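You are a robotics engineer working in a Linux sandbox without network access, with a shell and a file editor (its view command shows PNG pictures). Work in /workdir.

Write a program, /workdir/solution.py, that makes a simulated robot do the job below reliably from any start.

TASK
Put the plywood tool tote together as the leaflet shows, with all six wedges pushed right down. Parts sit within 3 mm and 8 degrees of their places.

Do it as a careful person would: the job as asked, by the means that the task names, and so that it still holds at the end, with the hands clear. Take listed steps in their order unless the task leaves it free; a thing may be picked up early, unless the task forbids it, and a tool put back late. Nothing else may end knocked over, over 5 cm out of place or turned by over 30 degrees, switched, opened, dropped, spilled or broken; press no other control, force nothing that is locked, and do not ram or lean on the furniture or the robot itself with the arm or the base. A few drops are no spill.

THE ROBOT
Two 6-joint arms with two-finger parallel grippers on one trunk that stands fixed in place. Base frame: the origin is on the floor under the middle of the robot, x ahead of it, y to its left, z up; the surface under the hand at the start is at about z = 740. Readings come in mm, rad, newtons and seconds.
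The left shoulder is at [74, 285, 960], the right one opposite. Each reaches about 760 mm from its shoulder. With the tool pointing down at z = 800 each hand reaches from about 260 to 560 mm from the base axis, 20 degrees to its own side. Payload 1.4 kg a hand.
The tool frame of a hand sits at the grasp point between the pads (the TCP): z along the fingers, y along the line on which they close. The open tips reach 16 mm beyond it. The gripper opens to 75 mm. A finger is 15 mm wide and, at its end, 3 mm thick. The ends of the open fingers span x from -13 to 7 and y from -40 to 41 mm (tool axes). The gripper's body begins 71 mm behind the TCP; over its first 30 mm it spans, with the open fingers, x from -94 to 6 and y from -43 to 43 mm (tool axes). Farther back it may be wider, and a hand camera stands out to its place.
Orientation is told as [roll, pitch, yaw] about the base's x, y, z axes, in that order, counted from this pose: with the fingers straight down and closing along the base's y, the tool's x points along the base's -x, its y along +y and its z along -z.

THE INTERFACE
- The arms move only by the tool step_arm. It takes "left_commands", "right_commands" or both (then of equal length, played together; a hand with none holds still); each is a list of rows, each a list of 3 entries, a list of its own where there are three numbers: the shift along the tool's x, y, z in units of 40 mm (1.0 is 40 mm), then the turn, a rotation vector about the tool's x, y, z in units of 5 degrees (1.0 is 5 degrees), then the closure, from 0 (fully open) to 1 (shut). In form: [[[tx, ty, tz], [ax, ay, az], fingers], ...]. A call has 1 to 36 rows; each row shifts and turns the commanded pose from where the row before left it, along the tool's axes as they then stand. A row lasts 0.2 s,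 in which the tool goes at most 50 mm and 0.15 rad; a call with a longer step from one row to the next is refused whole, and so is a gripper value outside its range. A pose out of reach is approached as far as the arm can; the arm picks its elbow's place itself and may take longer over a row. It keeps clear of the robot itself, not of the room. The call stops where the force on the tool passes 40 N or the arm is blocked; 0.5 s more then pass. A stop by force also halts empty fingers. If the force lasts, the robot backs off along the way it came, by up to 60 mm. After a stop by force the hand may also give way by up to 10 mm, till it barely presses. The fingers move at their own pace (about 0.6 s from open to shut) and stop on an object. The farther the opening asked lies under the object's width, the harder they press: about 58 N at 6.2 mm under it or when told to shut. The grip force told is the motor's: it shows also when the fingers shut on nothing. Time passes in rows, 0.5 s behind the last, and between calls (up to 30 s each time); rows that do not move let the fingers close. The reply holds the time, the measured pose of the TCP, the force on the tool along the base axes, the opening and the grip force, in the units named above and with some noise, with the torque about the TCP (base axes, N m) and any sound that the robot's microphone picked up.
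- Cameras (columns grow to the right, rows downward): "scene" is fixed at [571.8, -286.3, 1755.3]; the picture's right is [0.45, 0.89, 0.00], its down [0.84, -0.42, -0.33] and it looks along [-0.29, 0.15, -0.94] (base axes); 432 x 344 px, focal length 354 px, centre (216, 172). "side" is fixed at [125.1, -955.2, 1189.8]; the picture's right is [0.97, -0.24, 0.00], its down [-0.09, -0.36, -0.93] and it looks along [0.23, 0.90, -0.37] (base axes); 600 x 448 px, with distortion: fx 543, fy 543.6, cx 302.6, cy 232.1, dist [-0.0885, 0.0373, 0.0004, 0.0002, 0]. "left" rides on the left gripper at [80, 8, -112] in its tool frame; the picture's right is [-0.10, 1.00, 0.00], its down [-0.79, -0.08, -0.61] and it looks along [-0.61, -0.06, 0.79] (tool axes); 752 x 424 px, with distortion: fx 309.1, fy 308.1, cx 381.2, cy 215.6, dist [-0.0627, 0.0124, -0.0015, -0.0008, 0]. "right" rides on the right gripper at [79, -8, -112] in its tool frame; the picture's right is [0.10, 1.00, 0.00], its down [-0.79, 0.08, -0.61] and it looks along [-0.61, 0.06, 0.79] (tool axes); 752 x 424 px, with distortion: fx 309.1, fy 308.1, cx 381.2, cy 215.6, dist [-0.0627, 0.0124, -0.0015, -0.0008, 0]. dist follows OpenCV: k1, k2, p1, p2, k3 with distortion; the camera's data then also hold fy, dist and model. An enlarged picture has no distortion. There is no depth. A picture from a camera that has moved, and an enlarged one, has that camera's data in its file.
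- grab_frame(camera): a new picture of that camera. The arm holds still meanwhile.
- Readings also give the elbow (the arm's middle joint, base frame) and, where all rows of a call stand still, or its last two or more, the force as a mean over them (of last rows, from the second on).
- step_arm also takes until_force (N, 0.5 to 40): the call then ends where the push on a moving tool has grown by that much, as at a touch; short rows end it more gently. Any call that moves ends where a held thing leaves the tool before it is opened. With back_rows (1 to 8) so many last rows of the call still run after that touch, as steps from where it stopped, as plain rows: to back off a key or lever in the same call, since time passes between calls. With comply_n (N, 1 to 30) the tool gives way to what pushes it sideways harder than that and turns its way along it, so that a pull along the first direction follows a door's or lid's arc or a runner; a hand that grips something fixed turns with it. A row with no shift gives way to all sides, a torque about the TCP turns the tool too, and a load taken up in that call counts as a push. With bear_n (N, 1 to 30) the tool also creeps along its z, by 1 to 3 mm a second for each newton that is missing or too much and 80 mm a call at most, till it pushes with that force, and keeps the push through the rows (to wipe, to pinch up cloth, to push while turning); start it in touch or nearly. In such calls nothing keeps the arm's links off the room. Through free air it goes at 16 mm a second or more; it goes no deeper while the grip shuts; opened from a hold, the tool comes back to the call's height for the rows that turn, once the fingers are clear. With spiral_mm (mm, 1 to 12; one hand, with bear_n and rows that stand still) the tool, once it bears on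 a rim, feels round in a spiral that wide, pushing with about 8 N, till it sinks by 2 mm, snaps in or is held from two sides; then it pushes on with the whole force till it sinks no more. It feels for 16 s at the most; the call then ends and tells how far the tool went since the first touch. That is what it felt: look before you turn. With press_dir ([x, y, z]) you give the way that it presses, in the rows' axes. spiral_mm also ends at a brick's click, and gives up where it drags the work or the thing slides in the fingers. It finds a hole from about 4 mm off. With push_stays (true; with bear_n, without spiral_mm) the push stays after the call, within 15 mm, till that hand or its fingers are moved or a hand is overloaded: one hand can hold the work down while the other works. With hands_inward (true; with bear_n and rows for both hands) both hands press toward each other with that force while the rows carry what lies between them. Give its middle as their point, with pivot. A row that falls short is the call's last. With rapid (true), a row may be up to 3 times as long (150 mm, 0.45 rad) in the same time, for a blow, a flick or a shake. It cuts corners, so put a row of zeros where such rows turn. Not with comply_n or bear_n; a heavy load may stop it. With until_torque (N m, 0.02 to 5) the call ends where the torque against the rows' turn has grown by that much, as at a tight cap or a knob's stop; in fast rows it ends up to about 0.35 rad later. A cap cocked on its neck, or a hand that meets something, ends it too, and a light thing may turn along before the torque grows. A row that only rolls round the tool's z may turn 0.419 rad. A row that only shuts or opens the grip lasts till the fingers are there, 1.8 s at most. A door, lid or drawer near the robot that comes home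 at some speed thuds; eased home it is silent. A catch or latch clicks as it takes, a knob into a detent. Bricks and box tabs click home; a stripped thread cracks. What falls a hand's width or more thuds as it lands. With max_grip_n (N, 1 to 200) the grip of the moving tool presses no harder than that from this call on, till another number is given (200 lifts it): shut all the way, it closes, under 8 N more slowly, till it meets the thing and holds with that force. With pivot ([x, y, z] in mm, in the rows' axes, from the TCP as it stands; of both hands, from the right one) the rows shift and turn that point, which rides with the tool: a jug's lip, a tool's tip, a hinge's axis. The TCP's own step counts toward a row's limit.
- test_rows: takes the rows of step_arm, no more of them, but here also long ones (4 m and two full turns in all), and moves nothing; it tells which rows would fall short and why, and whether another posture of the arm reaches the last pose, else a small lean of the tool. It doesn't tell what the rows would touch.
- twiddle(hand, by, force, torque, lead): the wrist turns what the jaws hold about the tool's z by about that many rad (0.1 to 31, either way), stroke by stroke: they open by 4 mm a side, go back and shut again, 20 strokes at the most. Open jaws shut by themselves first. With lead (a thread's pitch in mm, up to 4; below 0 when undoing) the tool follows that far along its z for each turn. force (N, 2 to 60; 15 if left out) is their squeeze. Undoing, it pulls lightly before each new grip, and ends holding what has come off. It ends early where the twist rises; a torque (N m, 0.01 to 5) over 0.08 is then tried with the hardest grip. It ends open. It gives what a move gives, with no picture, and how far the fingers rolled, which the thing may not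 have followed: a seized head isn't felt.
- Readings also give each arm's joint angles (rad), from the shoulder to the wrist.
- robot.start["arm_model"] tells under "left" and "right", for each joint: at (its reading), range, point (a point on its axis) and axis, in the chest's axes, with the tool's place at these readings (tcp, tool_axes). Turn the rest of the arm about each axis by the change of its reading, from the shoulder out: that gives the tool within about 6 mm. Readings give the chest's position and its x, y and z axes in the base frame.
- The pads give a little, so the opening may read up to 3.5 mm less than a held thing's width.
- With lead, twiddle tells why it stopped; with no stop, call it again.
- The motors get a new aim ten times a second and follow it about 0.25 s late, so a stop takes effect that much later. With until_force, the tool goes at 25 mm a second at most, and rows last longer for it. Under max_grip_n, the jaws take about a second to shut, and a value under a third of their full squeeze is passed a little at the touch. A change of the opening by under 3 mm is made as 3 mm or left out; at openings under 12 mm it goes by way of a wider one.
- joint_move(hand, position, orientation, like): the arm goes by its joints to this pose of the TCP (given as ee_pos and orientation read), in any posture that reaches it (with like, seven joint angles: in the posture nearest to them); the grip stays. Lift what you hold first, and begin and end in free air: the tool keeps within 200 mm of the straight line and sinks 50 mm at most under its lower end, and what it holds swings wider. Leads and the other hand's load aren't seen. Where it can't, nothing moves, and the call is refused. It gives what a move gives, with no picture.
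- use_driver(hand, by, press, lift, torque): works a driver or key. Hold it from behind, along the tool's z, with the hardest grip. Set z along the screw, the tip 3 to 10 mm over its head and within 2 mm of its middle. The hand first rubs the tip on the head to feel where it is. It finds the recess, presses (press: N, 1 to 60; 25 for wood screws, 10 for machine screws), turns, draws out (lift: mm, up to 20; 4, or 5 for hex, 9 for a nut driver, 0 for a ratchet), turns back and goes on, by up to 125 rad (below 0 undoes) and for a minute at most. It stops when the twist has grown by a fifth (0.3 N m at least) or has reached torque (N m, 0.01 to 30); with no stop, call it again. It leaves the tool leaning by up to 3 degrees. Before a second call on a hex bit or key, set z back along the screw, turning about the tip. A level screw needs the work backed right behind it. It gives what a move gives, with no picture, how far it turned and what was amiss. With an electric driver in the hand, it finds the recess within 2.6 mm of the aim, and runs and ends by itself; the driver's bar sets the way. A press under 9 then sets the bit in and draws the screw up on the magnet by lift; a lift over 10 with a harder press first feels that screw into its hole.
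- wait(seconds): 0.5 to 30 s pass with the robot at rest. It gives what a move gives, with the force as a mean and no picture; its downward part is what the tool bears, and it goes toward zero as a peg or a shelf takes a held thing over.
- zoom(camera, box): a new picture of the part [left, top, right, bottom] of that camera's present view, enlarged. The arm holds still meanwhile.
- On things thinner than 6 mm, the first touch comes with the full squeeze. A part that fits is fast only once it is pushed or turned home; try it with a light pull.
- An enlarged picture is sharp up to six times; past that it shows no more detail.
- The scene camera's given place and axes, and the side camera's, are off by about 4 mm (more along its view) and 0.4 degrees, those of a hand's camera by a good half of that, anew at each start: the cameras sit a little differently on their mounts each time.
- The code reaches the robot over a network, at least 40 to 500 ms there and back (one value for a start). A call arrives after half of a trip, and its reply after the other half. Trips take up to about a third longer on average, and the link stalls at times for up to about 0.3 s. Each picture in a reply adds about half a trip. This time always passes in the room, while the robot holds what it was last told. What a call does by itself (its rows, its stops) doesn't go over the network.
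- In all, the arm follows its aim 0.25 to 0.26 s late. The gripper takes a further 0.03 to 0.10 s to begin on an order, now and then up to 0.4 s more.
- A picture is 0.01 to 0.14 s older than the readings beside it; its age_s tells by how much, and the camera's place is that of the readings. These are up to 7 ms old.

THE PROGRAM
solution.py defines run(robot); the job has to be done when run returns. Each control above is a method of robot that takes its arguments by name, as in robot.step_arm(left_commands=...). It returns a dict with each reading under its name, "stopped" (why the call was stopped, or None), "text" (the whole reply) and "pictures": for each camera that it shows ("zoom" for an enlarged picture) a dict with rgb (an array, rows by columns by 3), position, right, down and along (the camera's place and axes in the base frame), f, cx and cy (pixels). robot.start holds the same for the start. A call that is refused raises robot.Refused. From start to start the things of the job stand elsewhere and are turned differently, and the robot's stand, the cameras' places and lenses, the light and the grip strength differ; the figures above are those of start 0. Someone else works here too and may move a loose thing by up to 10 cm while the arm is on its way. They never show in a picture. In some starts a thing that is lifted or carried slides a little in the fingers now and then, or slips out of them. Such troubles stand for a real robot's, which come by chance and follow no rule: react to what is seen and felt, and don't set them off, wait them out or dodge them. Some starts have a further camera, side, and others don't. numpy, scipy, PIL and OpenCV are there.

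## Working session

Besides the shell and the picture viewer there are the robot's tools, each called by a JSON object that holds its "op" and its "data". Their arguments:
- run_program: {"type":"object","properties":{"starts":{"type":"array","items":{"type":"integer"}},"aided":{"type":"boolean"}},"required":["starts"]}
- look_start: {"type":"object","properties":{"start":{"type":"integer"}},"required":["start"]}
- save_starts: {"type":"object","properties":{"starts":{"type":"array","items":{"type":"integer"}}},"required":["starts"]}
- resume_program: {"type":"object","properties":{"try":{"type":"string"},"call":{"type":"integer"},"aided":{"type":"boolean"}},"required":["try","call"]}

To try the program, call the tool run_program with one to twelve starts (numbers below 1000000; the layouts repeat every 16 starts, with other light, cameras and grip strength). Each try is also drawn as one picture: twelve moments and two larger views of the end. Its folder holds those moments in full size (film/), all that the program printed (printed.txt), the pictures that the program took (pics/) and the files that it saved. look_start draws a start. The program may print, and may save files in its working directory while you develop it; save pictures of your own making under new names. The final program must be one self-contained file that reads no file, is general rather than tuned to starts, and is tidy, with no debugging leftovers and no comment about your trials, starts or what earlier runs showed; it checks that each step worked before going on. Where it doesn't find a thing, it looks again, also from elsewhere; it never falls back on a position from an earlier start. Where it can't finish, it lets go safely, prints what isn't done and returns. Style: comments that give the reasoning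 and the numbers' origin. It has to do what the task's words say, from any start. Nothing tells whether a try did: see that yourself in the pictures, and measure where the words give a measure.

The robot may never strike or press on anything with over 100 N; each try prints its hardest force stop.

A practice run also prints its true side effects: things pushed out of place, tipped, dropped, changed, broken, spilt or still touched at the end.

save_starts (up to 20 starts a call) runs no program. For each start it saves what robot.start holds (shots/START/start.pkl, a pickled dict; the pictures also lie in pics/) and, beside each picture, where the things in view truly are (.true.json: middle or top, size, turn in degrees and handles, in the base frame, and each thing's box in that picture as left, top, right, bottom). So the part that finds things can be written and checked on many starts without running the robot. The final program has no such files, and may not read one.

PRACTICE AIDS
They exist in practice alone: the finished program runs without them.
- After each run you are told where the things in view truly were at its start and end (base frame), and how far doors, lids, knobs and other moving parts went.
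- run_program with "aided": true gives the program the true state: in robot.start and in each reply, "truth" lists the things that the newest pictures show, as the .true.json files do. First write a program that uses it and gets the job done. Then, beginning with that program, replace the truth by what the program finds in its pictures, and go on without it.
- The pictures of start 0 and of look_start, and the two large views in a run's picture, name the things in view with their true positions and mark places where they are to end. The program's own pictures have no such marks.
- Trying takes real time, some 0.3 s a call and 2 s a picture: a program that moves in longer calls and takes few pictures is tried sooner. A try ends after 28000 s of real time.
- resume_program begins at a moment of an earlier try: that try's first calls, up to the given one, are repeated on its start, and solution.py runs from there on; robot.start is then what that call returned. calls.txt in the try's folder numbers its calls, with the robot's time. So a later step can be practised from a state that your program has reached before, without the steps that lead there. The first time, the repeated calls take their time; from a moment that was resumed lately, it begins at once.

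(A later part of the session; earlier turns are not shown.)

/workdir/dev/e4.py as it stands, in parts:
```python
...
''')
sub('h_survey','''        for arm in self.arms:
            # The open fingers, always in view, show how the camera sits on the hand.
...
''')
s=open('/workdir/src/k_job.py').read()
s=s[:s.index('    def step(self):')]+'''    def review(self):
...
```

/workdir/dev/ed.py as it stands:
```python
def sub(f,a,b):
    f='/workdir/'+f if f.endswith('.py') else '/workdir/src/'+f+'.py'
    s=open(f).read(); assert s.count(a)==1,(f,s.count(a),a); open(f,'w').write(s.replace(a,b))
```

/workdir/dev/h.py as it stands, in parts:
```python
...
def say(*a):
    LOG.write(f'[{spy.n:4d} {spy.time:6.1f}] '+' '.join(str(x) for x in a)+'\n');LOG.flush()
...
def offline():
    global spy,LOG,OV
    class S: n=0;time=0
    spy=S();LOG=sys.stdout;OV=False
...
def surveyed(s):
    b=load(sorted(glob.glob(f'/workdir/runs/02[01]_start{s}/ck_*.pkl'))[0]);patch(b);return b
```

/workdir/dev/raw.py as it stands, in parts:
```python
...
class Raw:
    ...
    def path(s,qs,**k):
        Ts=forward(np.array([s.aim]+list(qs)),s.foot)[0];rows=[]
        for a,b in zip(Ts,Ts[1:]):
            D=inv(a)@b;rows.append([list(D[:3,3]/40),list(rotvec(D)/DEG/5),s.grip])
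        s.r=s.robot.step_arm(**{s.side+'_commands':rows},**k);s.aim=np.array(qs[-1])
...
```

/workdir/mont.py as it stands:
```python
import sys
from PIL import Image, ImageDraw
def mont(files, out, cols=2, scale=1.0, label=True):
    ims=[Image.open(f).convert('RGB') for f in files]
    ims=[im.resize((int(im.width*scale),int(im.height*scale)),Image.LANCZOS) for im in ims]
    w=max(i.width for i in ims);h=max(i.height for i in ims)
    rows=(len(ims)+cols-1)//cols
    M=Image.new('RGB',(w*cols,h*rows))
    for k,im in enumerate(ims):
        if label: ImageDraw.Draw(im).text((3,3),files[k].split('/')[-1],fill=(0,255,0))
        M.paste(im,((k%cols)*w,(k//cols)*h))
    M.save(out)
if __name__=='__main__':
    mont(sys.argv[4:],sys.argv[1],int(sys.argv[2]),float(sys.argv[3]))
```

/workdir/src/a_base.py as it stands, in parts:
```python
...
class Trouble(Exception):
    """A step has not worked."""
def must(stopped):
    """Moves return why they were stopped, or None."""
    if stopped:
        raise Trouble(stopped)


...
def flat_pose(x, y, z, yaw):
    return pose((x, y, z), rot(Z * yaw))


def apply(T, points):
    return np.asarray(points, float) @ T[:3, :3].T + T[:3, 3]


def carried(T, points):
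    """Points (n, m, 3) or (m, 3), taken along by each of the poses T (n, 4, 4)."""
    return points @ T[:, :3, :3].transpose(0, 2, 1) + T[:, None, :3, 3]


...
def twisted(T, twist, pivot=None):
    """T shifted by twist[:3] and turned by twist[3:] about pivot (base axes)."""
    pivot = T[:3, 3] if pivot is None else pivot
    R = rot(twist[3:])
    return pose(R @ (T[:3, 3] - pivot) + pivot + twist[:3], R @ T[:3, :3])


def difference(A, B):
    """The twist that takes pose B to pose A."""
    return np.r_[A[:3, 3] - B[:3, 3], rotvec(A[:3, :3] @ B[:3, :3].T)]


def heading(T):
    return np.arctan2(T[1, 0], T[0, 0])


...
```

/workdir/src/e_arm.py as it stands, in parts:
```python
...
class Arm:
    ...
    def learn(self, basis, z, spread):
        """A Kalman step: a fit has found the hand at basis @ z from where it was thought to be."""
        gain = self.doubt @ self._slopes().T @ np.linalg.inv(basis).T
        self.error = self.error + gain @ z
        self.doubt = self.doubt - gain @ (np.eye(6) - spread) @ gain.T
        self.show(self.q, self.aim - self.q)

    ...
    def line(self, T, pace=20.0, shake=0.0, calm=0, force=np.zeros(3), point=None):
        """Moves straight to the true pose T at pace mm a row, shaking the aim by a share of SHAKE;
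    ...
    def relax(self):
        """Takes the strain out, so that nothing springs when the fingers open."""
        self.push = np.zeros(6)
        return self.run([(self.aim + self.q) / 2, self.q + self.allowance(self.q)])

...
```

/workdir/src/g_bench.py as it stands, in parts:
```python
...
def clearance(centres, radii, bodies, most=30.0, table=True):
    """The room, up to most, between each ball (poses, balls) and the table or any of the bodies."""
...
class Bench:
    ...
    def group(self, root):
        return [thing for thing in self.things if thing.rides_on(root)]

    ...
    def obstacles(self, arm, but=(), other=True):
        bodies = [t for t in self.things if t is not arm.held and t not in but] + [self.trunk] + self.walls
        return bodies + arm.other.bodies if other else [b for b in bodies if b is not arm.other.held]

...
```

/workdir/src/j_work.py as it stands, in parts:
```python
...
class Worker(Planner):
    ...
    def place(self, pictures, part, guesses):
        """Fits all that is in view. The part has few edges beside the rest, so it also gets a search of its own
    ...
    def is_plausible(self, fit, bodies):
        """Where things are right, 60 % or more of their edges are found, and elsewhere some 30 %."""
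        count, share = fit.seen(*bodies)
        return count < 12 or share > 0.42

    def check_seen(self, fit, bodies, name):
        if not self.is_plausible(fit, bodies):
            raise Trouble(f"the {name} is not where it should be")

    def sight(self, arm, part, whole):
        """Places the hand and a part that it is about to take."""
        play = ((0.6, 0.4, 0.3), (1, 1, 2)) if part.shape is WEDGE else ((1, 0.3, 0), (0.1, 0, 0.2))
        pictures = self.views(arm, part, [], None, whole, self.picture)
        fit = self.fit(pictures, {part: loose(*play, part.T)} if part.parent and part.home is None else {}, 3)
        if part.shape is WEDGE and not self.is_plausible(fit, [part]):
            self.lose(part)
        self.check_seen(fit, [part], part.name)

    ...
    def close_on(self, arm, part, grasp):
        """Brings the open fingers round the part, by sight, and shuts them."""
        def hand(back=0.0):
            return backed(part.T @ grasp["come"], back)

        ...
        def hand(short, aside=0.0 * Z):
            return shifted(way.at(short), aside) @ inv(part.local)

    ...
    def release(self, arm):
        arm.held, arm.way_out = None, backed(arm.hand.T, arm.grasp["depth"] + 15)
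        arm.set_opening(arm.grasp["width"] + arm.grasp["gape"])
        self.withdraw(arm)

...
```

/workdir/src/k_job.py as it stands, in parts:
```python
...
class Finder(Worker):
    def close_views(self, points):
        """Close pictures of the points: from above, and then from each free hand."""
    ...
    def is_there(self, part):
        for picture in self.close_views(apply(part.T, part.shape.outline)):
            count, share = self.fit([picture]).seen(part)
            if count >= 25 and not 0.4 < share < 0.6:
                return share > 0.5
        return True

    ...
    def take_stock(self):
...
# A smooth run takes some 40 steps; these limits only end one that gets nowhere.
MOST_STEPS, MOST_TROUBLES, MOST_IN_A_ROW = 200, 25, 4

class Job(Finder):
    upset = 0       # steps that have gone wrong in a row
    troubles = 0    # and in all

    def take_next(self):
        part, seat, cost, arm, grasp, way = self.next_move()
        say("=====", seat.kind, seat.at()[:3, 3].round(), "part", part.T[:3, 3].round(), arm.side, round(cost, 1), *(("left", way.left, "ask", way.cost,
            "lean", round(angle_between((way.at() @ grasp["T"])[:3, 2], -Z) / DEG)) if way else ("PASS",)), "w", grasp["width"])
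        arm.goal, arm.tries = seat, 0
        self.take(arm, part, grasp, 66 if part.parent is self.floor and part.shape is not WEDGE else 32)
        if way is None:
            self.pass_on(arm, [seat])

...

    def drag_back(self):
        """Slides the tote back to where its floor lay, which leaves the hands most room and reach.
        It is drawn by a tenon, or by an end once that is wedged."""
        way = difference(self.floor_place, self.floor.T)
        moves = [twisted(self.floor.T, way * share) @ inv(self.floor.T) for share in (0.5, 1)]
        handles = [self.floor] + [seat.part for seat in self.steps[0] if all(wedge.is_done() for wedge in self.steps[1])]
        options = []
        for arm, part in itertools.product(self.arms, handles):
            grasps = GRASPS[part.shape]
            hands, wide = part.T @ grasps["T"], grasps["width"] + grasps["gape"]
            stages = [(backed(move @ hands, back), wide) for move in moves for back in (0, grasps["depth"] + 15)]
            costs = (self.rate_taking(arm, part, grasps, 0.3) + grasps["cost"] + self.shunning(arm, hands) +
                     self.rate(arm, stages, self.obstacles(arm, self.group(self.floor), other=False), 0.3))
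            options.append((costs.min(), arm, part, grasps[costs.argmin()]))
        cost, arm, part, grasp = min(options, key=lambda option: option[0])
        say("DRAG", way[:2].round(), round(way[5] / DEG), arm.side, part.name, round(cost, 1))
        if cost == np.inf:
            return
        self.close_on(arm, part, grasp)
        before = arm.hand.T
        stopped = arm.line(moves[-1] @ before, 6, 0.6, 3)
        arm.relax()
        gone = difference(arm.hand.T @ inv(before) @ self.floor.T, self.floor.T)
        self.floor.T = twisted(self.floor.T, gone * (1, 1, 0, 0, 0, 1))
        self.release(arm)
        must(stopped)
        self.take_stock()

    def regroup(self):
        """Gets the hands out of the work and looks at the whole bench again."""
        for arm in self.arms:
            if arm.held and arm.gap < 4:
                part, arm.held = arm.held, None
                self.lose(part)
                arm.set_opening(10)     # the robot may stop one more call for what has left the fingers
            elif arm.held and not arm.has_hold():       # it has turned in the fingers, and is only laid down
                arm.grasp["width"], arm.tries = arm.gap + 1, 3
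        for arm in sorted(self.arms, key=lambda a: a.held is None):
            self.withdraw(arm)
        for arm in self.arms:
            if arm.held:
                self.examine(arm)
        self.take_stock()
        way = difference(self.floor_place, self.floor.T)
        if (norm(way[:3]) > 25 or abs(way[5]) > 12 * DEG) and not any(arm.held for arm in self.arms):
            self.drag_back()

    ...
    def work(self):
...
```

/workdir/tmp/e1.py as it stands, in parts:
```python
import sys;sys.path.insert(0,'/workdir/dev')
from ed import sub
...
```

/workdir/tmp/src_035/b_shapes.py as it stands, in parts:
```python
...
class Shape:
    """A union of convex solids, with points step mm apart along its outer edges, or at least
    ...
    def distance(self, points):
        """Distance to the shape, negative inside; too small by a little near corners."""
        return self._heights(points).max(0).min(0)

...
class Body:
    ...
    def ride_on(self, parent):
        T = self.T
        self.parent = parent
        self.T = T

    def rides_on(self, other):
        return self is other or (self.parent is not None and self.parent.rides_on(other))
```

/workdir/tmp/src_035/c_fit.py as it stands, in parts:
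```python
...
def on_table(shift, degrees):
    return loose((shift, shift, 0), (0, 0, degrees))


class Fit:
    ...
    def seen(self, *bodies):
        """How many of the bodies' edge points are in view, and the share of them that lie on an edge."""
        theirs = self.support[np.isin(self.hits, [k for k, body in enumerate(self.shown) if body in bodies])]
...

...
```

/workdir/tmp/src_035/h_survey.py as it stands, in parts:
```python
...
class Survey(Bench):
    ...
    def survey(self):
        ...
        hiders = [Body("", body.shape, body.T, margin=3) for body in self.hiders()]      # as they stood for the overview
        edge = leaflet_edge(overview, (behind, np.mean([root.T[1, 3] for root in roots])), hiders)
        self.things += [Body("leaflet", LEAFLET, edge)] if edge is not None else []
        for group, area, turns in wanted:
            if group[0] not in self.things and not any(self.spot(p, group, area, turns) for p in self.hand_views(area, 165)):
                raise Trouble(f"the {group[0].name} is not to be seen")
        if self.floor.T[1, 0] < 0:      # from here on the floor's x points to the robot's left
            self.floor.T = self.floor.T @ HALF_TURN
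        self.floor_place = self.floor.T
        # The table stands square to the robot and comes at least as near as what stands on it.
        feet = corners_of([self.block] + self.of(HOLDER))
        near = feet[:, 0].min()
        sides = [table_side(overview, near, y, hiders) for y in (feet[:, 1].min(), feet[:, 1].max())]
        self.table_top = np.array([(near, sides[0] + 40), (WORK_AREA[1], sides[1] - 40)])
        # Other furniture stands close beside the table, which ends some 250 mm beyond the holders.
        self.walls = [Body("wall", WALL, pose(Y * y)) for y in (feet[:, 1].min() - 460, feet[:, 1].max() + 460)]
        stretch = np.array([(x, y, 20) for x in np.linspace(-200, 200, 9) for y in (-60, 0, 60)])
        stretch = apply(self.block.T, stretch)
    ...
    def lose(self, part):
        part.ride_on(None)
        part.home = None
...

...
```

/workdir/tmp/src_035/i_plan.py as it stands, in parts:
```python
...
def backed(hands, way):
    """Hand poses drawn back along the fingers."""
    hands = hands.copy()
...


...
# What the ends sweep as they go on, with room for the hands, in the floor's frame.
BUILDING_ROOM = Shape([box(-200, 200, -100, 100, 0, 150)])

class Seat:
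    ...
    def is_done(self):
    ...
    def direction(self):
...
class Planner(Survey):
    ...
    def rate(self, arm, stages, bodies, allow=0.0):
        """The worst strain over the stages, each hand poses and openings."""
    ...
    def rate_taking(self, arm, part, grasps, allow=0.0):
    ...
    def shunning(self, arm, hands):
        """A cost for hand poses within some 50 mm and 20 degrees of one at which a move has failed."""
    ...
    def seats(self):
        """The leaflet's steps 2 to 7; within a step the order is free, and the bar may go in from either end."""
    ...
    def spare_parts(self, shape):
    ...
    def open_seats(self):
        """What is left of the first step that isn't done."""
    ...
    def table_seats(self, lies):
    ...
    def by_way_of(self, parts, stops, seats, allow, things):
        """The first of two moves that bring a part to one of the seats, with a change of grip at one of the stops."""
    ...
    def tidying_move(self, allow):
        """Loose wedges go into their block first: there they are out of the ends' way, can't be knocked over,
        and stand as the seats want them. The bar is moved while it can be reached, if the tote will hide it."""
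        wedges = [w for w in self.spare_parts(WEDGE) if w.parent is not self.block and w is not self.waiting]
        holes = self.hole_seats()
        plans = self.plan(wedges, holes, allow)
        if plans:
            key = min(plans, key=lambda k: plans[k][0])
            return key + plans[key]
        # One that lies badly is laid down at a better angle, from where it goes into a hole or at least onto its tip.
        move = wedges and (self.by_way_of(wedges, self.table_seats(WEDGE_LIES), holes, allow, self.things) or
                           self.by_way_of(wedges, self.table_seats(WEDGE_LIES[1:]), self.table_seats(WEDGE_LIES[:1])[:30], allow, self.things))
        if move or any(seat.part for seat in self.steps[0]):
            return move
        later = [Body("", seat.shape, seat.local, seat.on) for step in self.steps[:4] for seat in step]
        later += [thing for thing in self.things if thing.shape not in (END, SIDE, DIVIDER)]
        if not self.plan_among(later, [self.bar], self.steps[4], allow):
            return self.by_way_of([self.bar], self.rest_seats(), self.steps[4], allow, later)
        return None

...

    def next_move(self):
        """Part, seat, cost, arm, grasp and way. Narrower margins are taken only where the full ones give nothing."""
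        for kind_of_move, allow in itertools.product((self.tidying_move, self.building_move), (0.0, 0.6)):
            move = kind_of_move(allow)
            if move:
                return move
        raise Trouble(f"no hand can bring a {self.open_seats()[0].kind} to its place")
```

```bash
cd /workdir; sed -i 's/np\.linalg\.inv(/inv(/' src/c_fit.py src/e_arm.py; cat > tmp/e2.py <<'E'
import sys;sys.path.insert(0,'/workdir/dev')
from ed import sub
sub('h_survey','''        self.floor_place = self.floor.T
''','')
sub('i_plan','''BUILDING_ROOM = Shape([box(-200, 200, -100, 100, 0, 150)])''','''BUILDING_ROOM = Shape([box(-215, 215, -96, 96, -100, 250)])''')
sub('i_plan','''        """Loose wedges go into their block first: there they are out of the ends' way, can't be knocked over,
        and stand as the seats want them. The bar is moved while it can be reached, if the tote will hide it."""''',
'''        """Loose wedges go into their block first: there they are out of the ends' way,
        can't be knocked over, and stand as the seats want them."""''')
sub('i_plan','''        move = wedges and (self.by_way_of(wedges, self.table_seats(WEDGE_LIES), holes, allow, self.things) or
                           self.by_way_of(wedges, self.table_seats(WEDGE_LIES[1:]), self.table_seats(WEDGE_LIES[:1])[:30], allow, self.things))
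        if move or any(seat.part for seat in self.steps[0]):
            return move
''','''        return wedges and (self.by_way_of(wedges, self.table_seats(WEDGE_LIES), holes, allow, self.things) or
                           self.by_way_of(wedges, self.table_seats(WEDGE_LIES[1:]), self.table_seats(WEDGE_LIES[:1])[:30], allow, self.things))

    def floor_costs(self, poses):
        """How ill each pose of the floor suits the work. By the ratings of the seats, the hands do best where it lies
        square to the robot, near its middle and not far out; and the fingers need 18 mm beside a wedge."""
        x, y = poses[:, :2, 3].T
        costs = ((x - np.clip(x, 360, 430)) / 70) ** 2 + (y / 110) ** 2 + (poses[:, 0, 0] / (6 * DEG)) ** 2
        for thing in self.things:
            if not any(thing.rides_on(body) for body in (self.floor, self.arms[0].hand, self.arms[1].hand)):
                points = carried(inv(poses) @ thing.T, thing.shape.outline[::2])
                room = BUILDING_ROOM.distance(points.reshape(-1, 3)).reshape(len(poses), -1).min(1)
                costs += np.minimum((18 * (thing.shape is WEDGE) - room).clip(0) / 14, 3) ** 2
        return costs

    def sliding_move(self, gain):
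        """Arm, handle, grasp and the floor's new pose, if sliding the tote lowers the floor's cost by gain.
        It is drawn by a tenon or a wedged end; an end without a wedge would stay behind if it were pulled."""
        now, tote = self.floor.T, self.group(self.floor)
        ways = self.random.uniform(-0.1, 1.1, (1500, 6)) * difference(flat_pose(380, 0, TABLE, np.pi / 2), now) * (1, 1, 0, 0, 0, 1)
        ways[:, :2] += self.random.normal(0, 15, (len(ways), 2))
        costs = self.floor_costs(np.array([twisted(now, way) for way in ways])) + (norm(ways[:, :3], axis=1) / 150) ** 2
        handles = [self.floor]
        for seat in self.steps[0]:
            if any(wedge.is_done() and wedge.local[0, 3] * seat.local[0, 3] > 0 for wedge in self.steps[1]):
                handles += [seat.part] if seat.part else []
            elif seat.part:
                costs[ways[:, :3] @ seat.direction() > 1] = np.inf
        outline = np.vstack([apply(body.T, body.shape.outline[::2]) for body in tote])
        for k in np.argsort(costs)[[0, 3, 8, 20, 45, 90, 180, 360]]:      # ever smaller gains, as the best may be out of reach
            if costs[k] > self.floor_costs(now[None])[0] - gain:
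                break
            moves = np.array([twisted(now, ways[k] * share) for share in np.linspace(0, 1, 7)]) @ inv(now)
            room = clearance(carried(moves, outline), np.zeros(len(outline)), self.obstacles(self.arms[0], tote, False), table=False).min(1)
            options = []
            for arm, part in itertools.product([arm for arm in self.arms if not arm.held and room.min() > min(room[0] - 1, 8)], handles):
                grasps = GRASPS[part.shape]
                hands, wide = part.T @ grasps["T"], grasps["width"] + grasps["gape"]
                stages = [(backed(move @ hands, back), wide) for move in moves[3::3] for back in (0, grasps["depth"] + 15)]
                rated = (self.rate_taking(arm, part, grasps, 0.3) + grasps["cost"] + self.shunning(arm, hands) +
                         self.rate(arm, stages, self.obstacles(arm, tote, other=False), 0.3))
                options.append((rated.min(), arm, part, grasps[rated.argmin()], moves[-1] @ now))
            best = min(options, key=lambda option: option[0], default=(np.inf,))
            if best[0] < 5:
                say("SLIDE", ways[k][:2].round(), round(ways[k][5] / DEG), "cost", self.floor_costs(now[None]).round(1), costs[k].round(1), best[1].side, best[2].name, round(best[0], 1))
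                return best[1:]
        return None

    def clearing_move(self, allow):
        """The bar is moved while it can be reached, if the tote will hide it."""
        if any(seat.part for seat in self.steps[0]):
            return None
''')
sub('i_plan','''    def next_move(self):
        """Part, seat, cost, arm, grasp and way. Narrower margins are taken only where the full ones give nothing."""
        for kind_of_move, allow in itertools.product((self.tidying_move, self.building_move), (0.0, 0.6)):
            move = kind_of_move(allow)
            if move:
                return move
        raise Trouble(f"no hand can bring a {self.open_seats()[0].kind} to its place")''','''    def first_move(self, *kinds):
        """Part, seat, cost, arm, grasp and way, or None. Narrower margins are taken only where the full ones give nothing."""
        return next(filter(None, (kind(allow) for kind, allow in itertools.product(kinds, (0.0, 0.6)))), None)
''')
s=open('/workdir/src/k_job.py').read()
a=s.index('    def drag_back(self):');b=s.index('    def regroup(self):')
s=s[:a]+'''    def slide_tote(self, gain=None):
        """Slides the tote to where it suits the hands better. Returns whether there was such a move."""
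        gain = gain or (2.5 if any(seat.part for seat in self.steps[0]) else 1.0)      # most is gained before the ends go on
        move = self.slides < MOST_SLIDES and self.sliding_move(gain)
        if not move:
            return False
        arm, part, grasp, goal = move
        self.slides += 1
        self.close_on(arm, part, grasp)
        grip = inv(self.floor.T) @ arm.hand.T
        stopped = arm.line(twisted(goal, Z[[0, 0, 0, 0, 0, 0]]) @ grip, 6, 0.6, 3)
        arm.relax()
        self.floor.T = twisted(self.floor.T, difference(arm.hand.T @ inv(grip), self.floor.T) * (1, 1, 0, 0, 0, 1))
        self.release(arm)
        must(stopped)
        self.take_stock()
        return True

'''.replace("twisted(goal, Z[[0, 0, 0, 0, 0, 0]])","goal")+s[b:]
open('/workdir/src/k_job.py','w').write(s)
sub('k_job','''        way = difference(self.floor_place, self.floor.T)
        if (norm(way[:3]) > 25 or abs(way[5]) > 12 * DEG) and not any(arm.held for arm in self.arms):
            self.drag_back()
''','''        if any(arm.held and arm.goal.on is self.floor for arm in self.arms):       # the grip was chosen for where the tote lay
            self.slide_tote()
''')
sub('k_job','''        part, seat, cost, arm, grasp, way = self.next_move()
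''','''        move = self.first_move(self.tidying_move)
        if not move and self.slide_tote():
            return
        move = move or self.first_move(self.clearing_move, self.building_move)
        if not move and self.slide_tote(0.2):
            return
        if not move:
            raise Trouble(f"no hand can bring a {self.open_seats()[0].kind} to its place")
        part, seat, cost, arm, grasp, way = move
''')
sub('k_job','''MOST_STEPS, MOST_TROUBLES, MOST_IN_A_ROW = 200, 25, 4''','''MOST_STEPS, MOST_TROUBLES, MOST_IN_A_ROW, MOST_SLIDES = 200, 25, 4, 8''')
sub('k_job','''    troubles = 0    # and in all
''','''    troubles = 0    # and in all
    slides = 0      # how often the tote has been slid
''')
sub('j_work','''        if part.shape is WEDGE and not self.is_plausible(fit, [part]):
            self.lose(part)
        self.check_seen(fit, [part], part.name)''','''        if not self.is_plausible(fit, [part]):
            self.doubted.add(part)
            if part.shape is WEDGE:
                self.lose(part)
            raise Trouble(f"the {part.name} is not where it should be")''')
sub('k_job','''        for picture in self.close_views(apply(part.T, part.shape.outline)):
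            count, share = self.fit([picture]).seen(part)
''','''        local, stands = part.local, part.parent is not None and part.parent.shape in (HOLDER, REST)
        for picture in self.close_views(apply(part.T, part.shape.outline)):
            fit = self.place([picture], part, [(local, on_table(6, 2))]) if stands else self.fit([picture])
            count, share = fit.seen(part)
''')
E
python tmp/e2.py
cat > dev/t10.py <<'E'
from h import *
offline()
def desc(seat,c,arm,g,way):
    if way is None: return f"{seat.kind[:2]}:{arm.side[0]}{c:.1f}PASSw{g['width']:.0f}"
    T=way.at()@g['T'];lean=np.sign(T[2,0])*np.arccos(-T[2,2])/DEG
    return f"{way.kind[:2]}{way.at()[:2,3].round() if way.kind in('table','rest') else ''}:{arm.side[0]}{c:.1f}/{lean:.0f}"+(f"w{g['width']:.0f}" if way.kind=='bar' or g['width']>30 else '')+(f"A{way.cost:.1f}" if way.cost else '')
def dry(b,s,slide=True):
    t0=time.time();out=[]
    while b.open_seats() and len(out)<25:
        move=b.first_move(b.tidying_move)
        if not move and slide:
            m=b.sliding_move(2.5 if any(x.part for x in b.steps[0]) else 1.0)
            if m: out.append(f'SLIDE{b.floor.T[:2,3].round()}{heading(b.floor.T)/DEG-90:.0f}>{m[3][:2,3].round()}{heading(m[3])/DEG-90:.0f}');b.floor.T=m[3];continue
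        move=move or b.first_move(b.clearing_move,b.building_move)
        if not move: out.append('STUCK'+str([x.local[:3,3] for x in b.open_seats()]));break
        part,seat,c,arm,g,way=move
        out.append(desc(seat,c,arm,g,way));part.ride_on(seat.on if seat.on.shape else None);part.T=seat.at()
        if seat.kind not in('block','table','rest','holder'): seat.part=part;part.home=seat.local
        if seat.kind=='end' and len(b.open_seats())==1:
            out+=[f'LOOSE{w.T[:3,3].round()}{w.T[:3,:3].round(1).tolist()}' for w in b.spare_parts(WEDGE) if w.parent is None]
    print(s,' '.join(out),round(time.time()-t0),'s',flush=True)
if __name__=='__main__':
  for s in [int(a) for a in sys.argv[2:]]:
    b=surveyed(s);b.steps=b.seats();dry(b,s,int(sys.argv[1]))
E
cd dev; export OMP_NUM_THREADS=1 OPENBLAS_NUM_THREADS=1; (timeout 560 python t10.py 1 0 1 2 3 4 5 6 7 > ../tmp/d1.txt 2>&1 & timeout 560 python t10.py 1 8 9 10 11 12 13 14 15 > ../tmp/d2.txt 2>&1; wait); cat ../tmp/d1.txt ../tmp/d2.txt
```

```text
[   0    0.0] SLIDE [-8. 52.] -4 cost [8.3] 1.4 right floor 0.1
0 bl:r0.9/5 bl:r1.8/20 bl:r6.0/10A0.6 ta[502.  97.]:l3.8/-20 bl:l6.8/-60A2.1 SLIDE[ 372. -174.]4>[ 364. -122.]1 en:l1.9/-20 en:r1.8/-20 we:l5.1/-45A2.1 we:r5.0/5 we:r3.8/30 we:r3.3/25 si:l1.6/-10 si:r0.8/-10 di:l1.2/-20 di:r0.6/-10 ba:r0.8/10w20 we:r2.7/0 we:l2.1/-50 68 s
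[   0    0.0] SLIDE [-9. -7.] 7 cost [1.4] 0.1 right floor 0.1
1 bl:l0.9/0 bl:l0.9/-15 bl:l1.0/-15 ta[ 325. -549.]:r3.6/-10 bl:r5.1/34A1.7 SLIDE[400. -19.]-7>[391. -25.]0 en:r1.8/-20 en:l1.7/-40 we:l5.6/-45A2.7 we:l4.9/30 we:r3.3/25 we:r2.9/40 si:r1.3/-30 si:l0.9/-10 di:l0.8/-20 di:r0.8/-20 ba:r1.3/20w20 we:r1.7/-40 we:l1.7/-40 77 s
[   0    0.0] SLIDE [-25. -36.] 8 cost [4.3] 0.9 left floor 0.4
2 bl:l0.9/-15 bl:r0.9/-20 bl:l1.2/-35 SLIDE[518.  44.]-9>[494.   8.]-0 en:r1.7/-40 en:l1.7/-40 we:r4.7/-45A2.1 we:r4.3/30 we:l4.0/35 we:l3.0/40 si:l2.4/-40 si:r1.3/-30 di:r1.1/-30 di:l1.0/-30 ba:l2.6/20w20 we:r2.3/-45 we:l1.9/-40 60 s
[   0    0.0] SLIDE [ -5. -13.] 13 cost [4.6] 0.1 left floor 0.1
3 bl:l2.1/15 bl:l2.5/15 SLIDE[370.  36.]-12>[365.  22.]0 en:l1.8/-20 en:r1.8/-20 we:r4.8/-45A2.1 we:r4.6/-45A2.1 we:l3.4/25 we:l3.3/30 si:l1.0/-10 si:r0.8/-10 di:r0.8/-10 di:l0.7/-10 ba:l1.2/20w20 we:r1.7/-40 we:l1.7/-40 64 s
[   0    0.0] SLIDE [-11. -23.] -5 cost [5.5] 2.3 left floor 0.6
4 bl:l1.0/-20 bl:l1.1/-25 bl:r1.1/-15 bl:l1.2/-30 SLIDE[546.  39.]5>[535.  16.]0 re[582. 457.]:l4.0/-20A0.5 en:r1.8/-40 en:l1.7/-40 we:l5.7/-45A2.1 we:r4.8/40 we:l3.5/25 we:r3.1/45 si:r3.3/-50w57 si:l1.4/-30 di:r1.3/-40 di:l1.2/-40 ba:l0.8PASSw20 we:l3.5/-25A0.6 we:r2.6/-45 67 s
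[   0    0.0] SLIDE [  6. -57.] -7 cost [12.8] 0.6 left floor 0.1
5 SLIDE[393. 127.]7>[399.  70.]-0 en:r1.8/-40 en:l1.8/-20 we:r4.7/-45A2.1 we:r4.6/-45A2.1 we:l2.9/25 we:l2.8/30 si:r1.2/-10 si:l1.0/-10 di:r1.0/-20 di:l0.7/-10 ba:l1.3/10w20 we:l1.7/-35 we:r1.5/-45 52 s
[   0    0.0] SLIDE [-19. -38.] -4 cost [10.3] 1.0 right floor 0.1
6 bl:r1.1/0 ta[295. 350.]:l5.5/-10 bl:r5.9/40A1.5 SLIDE[412. -66.]5>[ 393. -104.]1 en:r1.8/-20 en:l1.7/-40 we:r4.8/5 we:l4.7/-45A2.1 we:r3.1/35 we:r2.6/40 si:l1.2/-30 si:r1.0/-10 di:l1.1/-30 di:r0.7/-10 ba:r1.6/0w20 we:r2.2/-25 we:l1.8/-55 52 s
7 re[ 505. -511.]:r3.9/-20A0.5 en:r1.8/-40 en:l1.7/-40 we:r4.7/35 we:l4.5/30 we:r3.6/40 we:l3.3/30 si:r3.2/-50w57 si:l1.2/-30 di:r1.4/-40 di:l1.0/-30 ba:r3.4/-30w20A0.4 we:r2.4/-40 we:l1.7/-50 57 s
[   0    0.0] SLIDE [-2. 91.] 14 cost [14.2] 2.8 right floor 0.3
8 ta[397. 449.]:l1.3/0 bl:l6.1/45A2.5 SLIDE[ 521. -186.]-13>[519. -96.]1 en:l1.8/-40 en:r1.7/-40 we:l5.2/-45A2.1 we:l4.9/-45A2.1 we:r3.2/30 we:r2.7/45 si:r2.5/-40w57 si:l1.7/-40 di:l1.7/-40 di:r0.9/-30 re[ 535. -648.]:r3.8/0A0.5 ba:r3.9/0w20A0.8 we:r2.4/-35 we:l2.3/-40 69 s
[   0    0.0] SLIDE [-14. -40.] 0 cost [11.2] 1.3 left floor 0.1
9 bl:l1.0/-15 bl:l1.5/-15 SLIDE[458. 159.]-0>[443. 118.]-0 en:l1.7/-40 en:r1.7/-40 we:r4.8/-45A2.1 we:r4.7/-45A2.1 we:l4.4/5 we:l2.9/25 si:l1.4/-30 si:r1.4/-30 di:r1.5/-30 di:l0.8/-20 ba:l1.6/0w20 we:l2.1/-40 we:r1.5/-55 54 s
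[   0    0.0] SLIDE [-28.  36.] 12 cost [19.7] 1.2 right floor 0.4
10 bl:l0.8/-20 bl:l1.1/-25 ta[ 388. -338.]:r1.3/40 bl:r0.7/-20 SLIDE[530. -18.]-11>[502.  18.]0 re[520. 510.]:l2.9/-10A0.5 en:r1.7/-40 en:l1.7/-40 we:r4.7/-45A2.1 we:r4.4/30 we:l3.8/35 we:l3.2/35 si:l3.2/-40w57 si:r1.4/-30 di:r1.2/-30 di:l1.0/-30 ba:l3.5/-30w20A0.8 we:r2.0/-40 we:l2.0/-40 67 s
[   0    0.0] SLIDE [-11. -50.] -7 cost [17.7] 1.8 left floor 0.6
11 bl:r0.8/-15 SLIDE[532.  34.]6>[521. -16.]-1 re[ 519. -545.]:r3.3/-20A0.5 en:l1.7/-40 en:r1.7/-40 we:l5.3/-45A2.1 we:l4.8/-45A2.1 we:r4.8/-45A2.1 we:r3.2/40 si:r2.8/-45w57 si:l1.5/-30 di:l1.3/-40 di:r1.1/-30 ba:r4.0/-30w20A0.8 we:l2.3/-40 we:r1.9/-50 54 s
[   0    0.0] SLIDE [  4. -43.] 3 cost [6.7] 1.0 right floor 0.1
12 bl:r0.8/5 bl:r1.7/-5 SLIDE[353. -61.]-4>[ 357. -104.]-0 en:l1.9/-20 en:r1.8/-20 we:r5.2/5 we:r3.8/25 we:r3.4/30 bl:r2.3/-10 we:r6.2/5 si:l1.3/-10 si:r0.8/-10 di:l1.0/-30 di:r0.6/-10 ba:r1.0/0w20 we:r5.6/-5A1.5 we:r3.0/-10 56 s
[   0    0.0] SLIDE [ -1. -23.] 7 cost [23.] 4.0 right floor 0.3
[   0    0.0] SLIDE [  2. -18.] 0 cost [4.] 1.6 right floor 0.3
13 ta[ 424. -296.]:r1.2/-5 bl:r6.1/45A2.7 SLIDE[492. -28.]-7>[492. -51.]1 SLIDE[492. -51.]1>[493. -69.]0 re[596. 489.]:l3.9/-40A0.5 en:l1.7/-40 en:r1.7/-40 we:l5.5/-45A2.1 we:l5.2/-45A2.1 we:r3.1/25 we:r2.6/40 si:r2.4/-40w57 si:l1.5/-30 di:l1.3/-40 di:r0.9/-30 ba:l2.6/-30w20 we:l2.5/-40 we:r2.2/-45 48 s
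[   0    0.0] SLIDE [-37. -66.] 10 cost [10.2] 1.2 left floor 0.5
14 bl:l0.9/-10 ta[ 446. -472.]:r4.7/-10 bl:r6.6/42A3.1 SLIDE[528. 104.]-11>[491.  38.]-1 re[479. 555.]:l2.9/-10A0.5 en:r1.7/-40 en:l1.7/-40 we:r4.7/-45A2.1 we:r3.8/40 we:l3.5/25 we:l2.8/40 si:l2.5/-40 si:r1.3/-30 di:r1.2/-30 di:l0.9/-30 ba:l2.7/0w20 we:r2.0/-40 we:l1.8/-45 55 s
[   0    0.0] SLIDE [39. 10.] 0 cost [14.3] 3.9 right floor 0.3
[   0    0.0] SLIDE [-40.  31.] 0 cost [2.] 0.3 right floor 0.3
15 bl:l0.8/-35 ta[410. 509.]:l1.8/-5 bl:l6.5/28A2.9 SLIDE[453.  -7.]1>[492.   2.]1 ta[ 409. -542.]:r1.3/-5 ta[ 312. -574.]:r1.7/-55 bl:r0.7/-25 SLIDE[492.   2.]1>[451.  33.]1 en:r1.8/-40 en:l1.7/-40 we:r4.4/-45A1.5 we:r4.2/25 we:l3.6/25 we:l3.2/30 si:l1.6/-30 si:r1.1/-10 di:r0.9/-30 di:l0.9/-20 ba:r2.2/30w20 we:l1.7/-40 we:r1.7/-40 77 s
```

```bash
cd /workdir/dev; cat > t56.py <<'E'
from h import *
offline()
for s in range(16):
    b=surveyed(s);out=[]
    for t in b.things:
        if t is b.floor or t.shape is WEDGE and t.parent is None: continue
        p=apply(inv(b.floor.T)@t.T,t.shape.outline);d=BUILDING_ROOM.distance(p)
        if d.min()<18*(t.shape is WEDGE): out.append(f'{t.name} {d.min():.0f} {p[d.argmin()].round()}')
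    print(s,b.floor.T[:2,3].round(),round(heading(b.floor.T)/DEG-90),'|',' | '.join(out))
E
python t56.py
```

```text
0 [ 372. -174.] 4 | rest -8 [-60. -88.   0.] | bar -9 [-121.  -87.   31.] | holder -31 [-184.   62.    9.] | divider -6 [-209.   64.   19.]
1 [400. -19.] -7 | holder -0 [215. -96.   0.]
2 [518.  44.] -9 | rest -8 [123. -88.   0.] | bar -5 [173. -91.  31.]
3 [370.  36.] -12 | rest -4 [134. -92.   0.] | bar -6 [184. -90.  31.] | wedge 17 [-86. 113.  52.]
4 [546.  39.] 5 | holder -19 [196. -70.   0.]
5 [393. 127.] 7 | block -16 [114.  80.  10.] | holder -34 [181. -56.   0.] | divider -10 [205. -85.   9.] | wedge -0 [100.  96.  30.] | wedge 9 [ 55. 105.  29.] | wedge 17 [  9. 113.  30.]
6 [412. -66.] 5 | holder -39 [176. -55.   0.] | divider -17 [198. -76.  63.]
7 [509.  54.] 3 | 
8 [ 521. -186.] -13 | block -0 [-87.  96.   4.] | rest -15 [124. -81.   0.] | bar -16 [175. -80.  31.] | holder -23 [-192.  -73.    0.] | divider -1 [-214.  -93.   63.] | wedge 14 [-73. 110.  52.]
9 [458. 159.] 0 | holder -39 [176. -56.   0.] | divider -15 [200. -78.  19.]
10 [530. -18.] -11 | rest -28 [174. -68.   0.] | bar -21 [187. -75.  19.] | holder -36 [-179.  -53.    0.] | divider -15 [-200.  -72.    9.]
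11 [532.  34.] 6 | rest -15 [-109.  -81.    0.] | bar -15 [-171.  -81.   31.] | holder -52 [163. -43.   0.] | divider -25 [190. -36.  19.]
12 [353. -61.] -4 | holder -33 [182.  57.   0.] | divider -8 [207.  64.  12.] | wedge 16 [-222.  112.   52.]
13 [492. -28.] -7 | block -19 [-192.   77.    0.] | bar -5 [  8. -91.  31.] | holder -48 [167.  41.   0.] | divider -25 [190.  68.   9.] | wedge 2 [-217.   86.   29.] | wedge -0 [-138.   96.   52.] | wedge 10 [-46. 106.  53.] | wedge 16 [ -0. 112.  53.] | wedge 5 [-92. 101.  52.]
14 [528. 104.] -11 | rest -2 [ 61. -94.   0.] | bar -3 [111. -93.  31.] | holder -28 [187.  67.   0.] | divider -3 [212.  84.   9.]
15 [453.  -7.] 1 | holder -31 [-184.   58.    0.] | divider -9 [-206.   76.   19.]
```

```bash
cd /workdir; ls shots/0/pics | head -20; python mont.py tmp/m.png 4 1.0 $(for s in 0 5 6 8 9 10 11 12 13 14 15 2; do ls shots/$s/pics/*scene.png | head -1; done)
```

```text
000_left.json
000_left.png
000_left.true.json
000_right.json
000_right.png
000_right.true.json
000_scene.json
000_scene.png
000_scene.true.json
000_side.json
000_side.png
000_side.true.json
```

View /workdir/tmp/m.png

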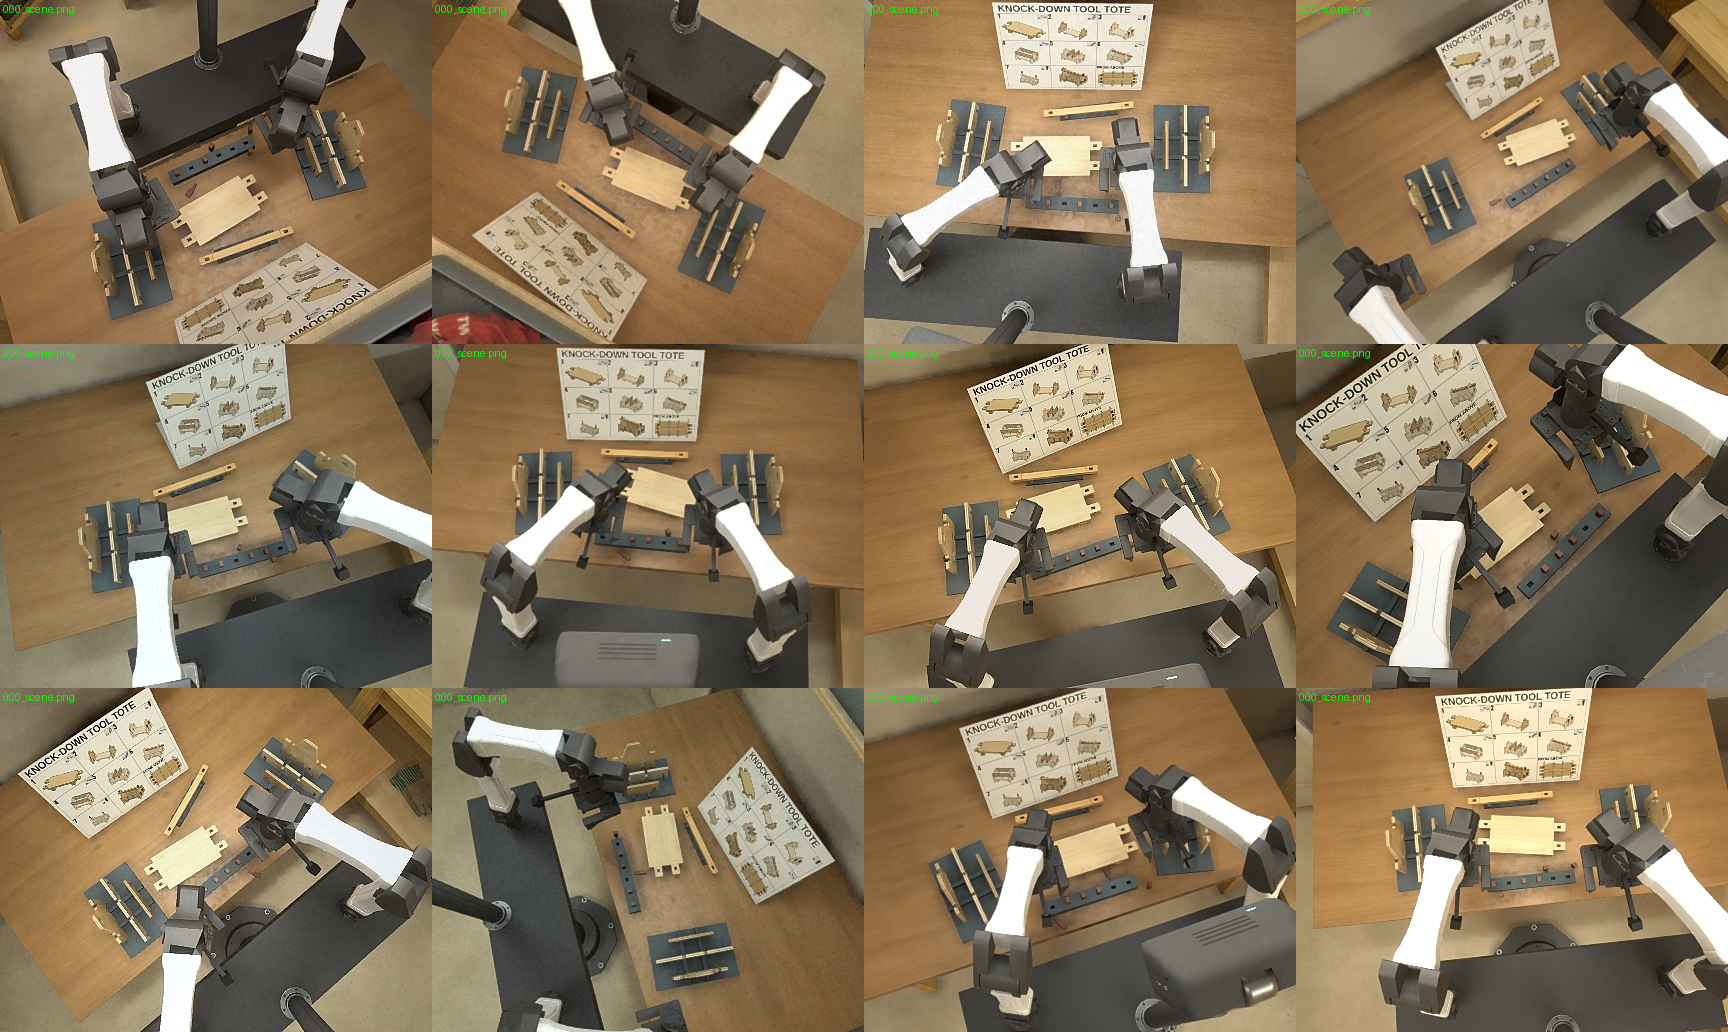

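```bash
cd /workdir; sed -i 's/BUILDING_ROOM = Shape(\[box(-215, 215, -96, 96, -100, 250)\])/BUILDING_ROOM = Shape([box(-182, 182, -96, 96, -100, 250)])/' src/i_plan.py; cd dev; export OMP_NUM_THREADS=1 OPENBLAS_NUM_THREADS=1; (timeout 570 python t10.py 1 0 1 2 4 5 6 7 > ../tmp/d1.txt 2>&1 & timeout 570 python t10.py 1 8 9 10 11 12 13 14 15 > ../tmp/d2.txt 2>&1; wait); cat ../tmp/d1.txt ../tmp/d2.txt | sed -e 's/\[   0    0.0\] SLIDE.*cost/cost/' -e 's/ di:[^ ]*//g' -e 's/ en:[^ ]*//g'
```

```text
cost [3.8] 1.0 right floor 0.1
0 bl:r0.9/5 bl:r1.8/20 bl:r6.0/10A0.6 ta[502.  97.]:l3.8/-20 bl:l6.8/-60A2.1 SLIDE[ 372. -174.]4>[362. -85.]-0 we:l5.2/-45A2.1 we:l5.1/-45A2.1 we:r4.2/35 we:r3.4/25 si:l1.0/-10 si:r0.8/-10 ba:r1.0/20w20 we:r2.8/-5 we:l2.2/-50 80 s
cost [1.4] 0.0 right floor 0.1
1 bl:l0.9/0 bl:l0.9/-15 bl:l1.0/-15 ta[ 325. -549.]:r3.6/-10 bl:r5.1/34A1.7 SLIDE[400. -19.]-7>[398.  -8.]0 we:l4.7/-45A2.1 we:l4.7/25A0.6 we:r3.5/25 we:r3.0/40 si:r1.3/-30 si:l0.9/-10 ba:r1.4/30w20 we:l1.5/-45 we:r1.5/-50 90 s
cost [4.3] 0.9 left floor 0.4
2 bl:l0.9/-15 bl:r0.9/-20 bl:l1.2/-35 SLIDE[518.  44.]-9>[494.   8.]-0 we:r4.7/-45A2.1 we:r4.3/30 we:l4.0/35 we:l3.0/40 si:l2.4/-40 si:r1.3/-30 ba:l2.6/20w20 we:r2.3/-45 we:l1.9/-40 73 s
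cost [3.6] 2.3 left floor 0.6
4 bl:l1.0/-20 bl:l1.1/-25 bl:r1.1/-15 bl:l1.2/-30 SLIDE[546.  39.]5>[535.  16.]0 re[582. 457.]:l4.0/-20A0.5 we:l5.7/-45A2.1 we:r4.8/40 we:l3.5/25 we:r3.1/45 si:r3.3/-50w57 si:l1.4/-30 ba:l0.8PASSw20 we:l3.5/-25A0.6 we:r2.6/-45 82 s
cost [6.3] 0.5 left floor 0.1
5 SLIDE[393. 127.]7>[405.  43.]-1 we:r4.7/-45A2.1 we:r4.5/-45A2.1 we:l3.0/25 we:l2.7/40 si:l1.2/-10 si:r1.0/-10 ba:l1.4/20w20 we:r1.6/-40 we:l1.6/-50 63 s
cost [1.6] 0.4 right floor 0.1
6 bl:r1.1/0 ta[295. 350.]:l5.5/-10 bl:r5.9/40A1.5 SLIDE[412. -66.]5>[410. -70.]-0 we:l4.7/-45A2.1 we:l4.7/-45A2.1 we:r2.9/25 we:r2.6/40 si:r1.3/-30 si:l1.2/-30 ba:r1.7/10w20 we:r1.8/-40 we:l1.6/-50 65 s
7 re[ 505. -511.]:r3.9/-20A0.5 we:r4.7/35 we:l4.5/30 we:r3.6/40 we:l3.3/30 si:r3.2/-50w57 si:l1.2/-30 ba:r3.4/-30w20A0.4 we:r2.4/-40 we:l1.7/-50 60 s
cost [11.1] 2.6 right floor 0.3
8 ta[397. 449.]:l1.3/0 bl:l6.1/45A2.5 SLIDE[ 521. -186.]-13>[518. -60.]0 re[ 512. -609.]:r2.9/0A0.5 we:l5.1/-45A2.1 we:l5.1/-45A2.1 we:r3.4/35 we:r2.6/40 si:r2.6/-40w57 si:l1.6/-30 ba:r0.8PASSw20 we:l2.2/-40 we:r2.0/-45 75 s
cost [2.6] 0.9 left floor 0.1
9 bl:l1.0/-15 bl:l1.5/-15 SLIDE[458. 159.]-0>[440.  83.]0 we:r5.2/-45A2.1 we:r5.1/-45A2.1 we:l3.2/25 we:l2.7/35 si:l1.4/-30 si:r1.2/-30 ba:l1.7/0w20 we:l1.9/-45 we:r1.5/-55 62 s
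cost [10.4] 1.0 right floor 0.4
10 bl:l0.8/-20 bl:l1.1/-25 ta[ 388. -338.]:r1.3/40 bl:r0.7/-20 SLIDE[530. -18.]-11>[495.  -2.]-0 re[520. 510.]:l2.9/-10A0.5 we:r5.1/5 we:r4.8/-45A2.1 we:l4.0/35 we:l3.3/35 si:l3.3/-40w57 si:r1.3/-30 ba:l3.0/-30w20A0.4 we:r2.2/-50 we:l2.1/-40 75 s
cost [8.1] 1.5 left floor 0.5
11 bl:r0.8/-15 SLIDE[532.  34.]6>[512.  12.]1 we:r5.3/-45A2.1 we:l5.0/-45A2.1 we:l4.7/-45A2.1 we:r3.0/45 si:r2.9/-45w57 si:l1.3/-30 ba:r4.0/20w20A0.8 we:r2.6/-60 we:l1.7/-55 61 s
12 bl:r0.8/5 bl:r1.7/-5 we:r6.4/6A0.6 we:r3.8/35 we:r3.3/35 bl:r1.3/10 we:r9.2/13A2.9 si:l0.9/-10 si:r0.9/-10 ba:r1.3/10w20 we:r4.0/-1A1.7 we:l2.8/-15 67 s
cost [10.4] 1.5 right floor 0.4
13 ta[ 527. -255.]:r1.6/-10 bl:r5.2/40A1.5 SLIDE[492. -28.]-7>[497. -44.]0 re[577. 415.]:l4.0/-40A0.5 we:l5.1/-45A2.1 we:l4.7/-45A2.1 we:r3.2/25 we:r2.3/-50 si:r2.5/-40w57 si:l1.4/-30 ba:l2.5/-30w20 we:r2.3/-35 we:l2.1/-35 60 s
cost [6.3] 1.2 left floor 0.5
14 bl:l0.9/-10 ta[ 446. -472.]:r4.7/-10 bl:r6.6/42A3.1 SLIDE[528. 104.]-11>[491.  38.]-1 re[479. 555.]:l2.9/-10A0.5 we:r4.7/-45A2.1 we:r3.8/40 we:l3.5/25 we:l2.8/40 si:l2.5/-40 si:r1.3/-30 ba:l2.7/0w20 we:r2.0/-40 we:l1.8/-45 64 s
cost [9.3] 2.7 right floor 0.3
15 bl:l0.8/-35 ta[410. 509.]:l1.8/-5 bl:l6.5/28A2.9 SLIDE[453.  -7.]1>[492.   2.]1 ta[ 409. -542.]:r1.3/-5 ta[ 312. -574.]:r1.7/-55 bl:r0.7/-25 we:r4.0/-45A1.5 we:r3.9/25 we:l3.8/25 we:l3.2/35 si:r2.5/-40 si:l1.2/-30 ba:l2.5/20w20 we:l1.5/-55 we:r1.5/-55 90 s
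```

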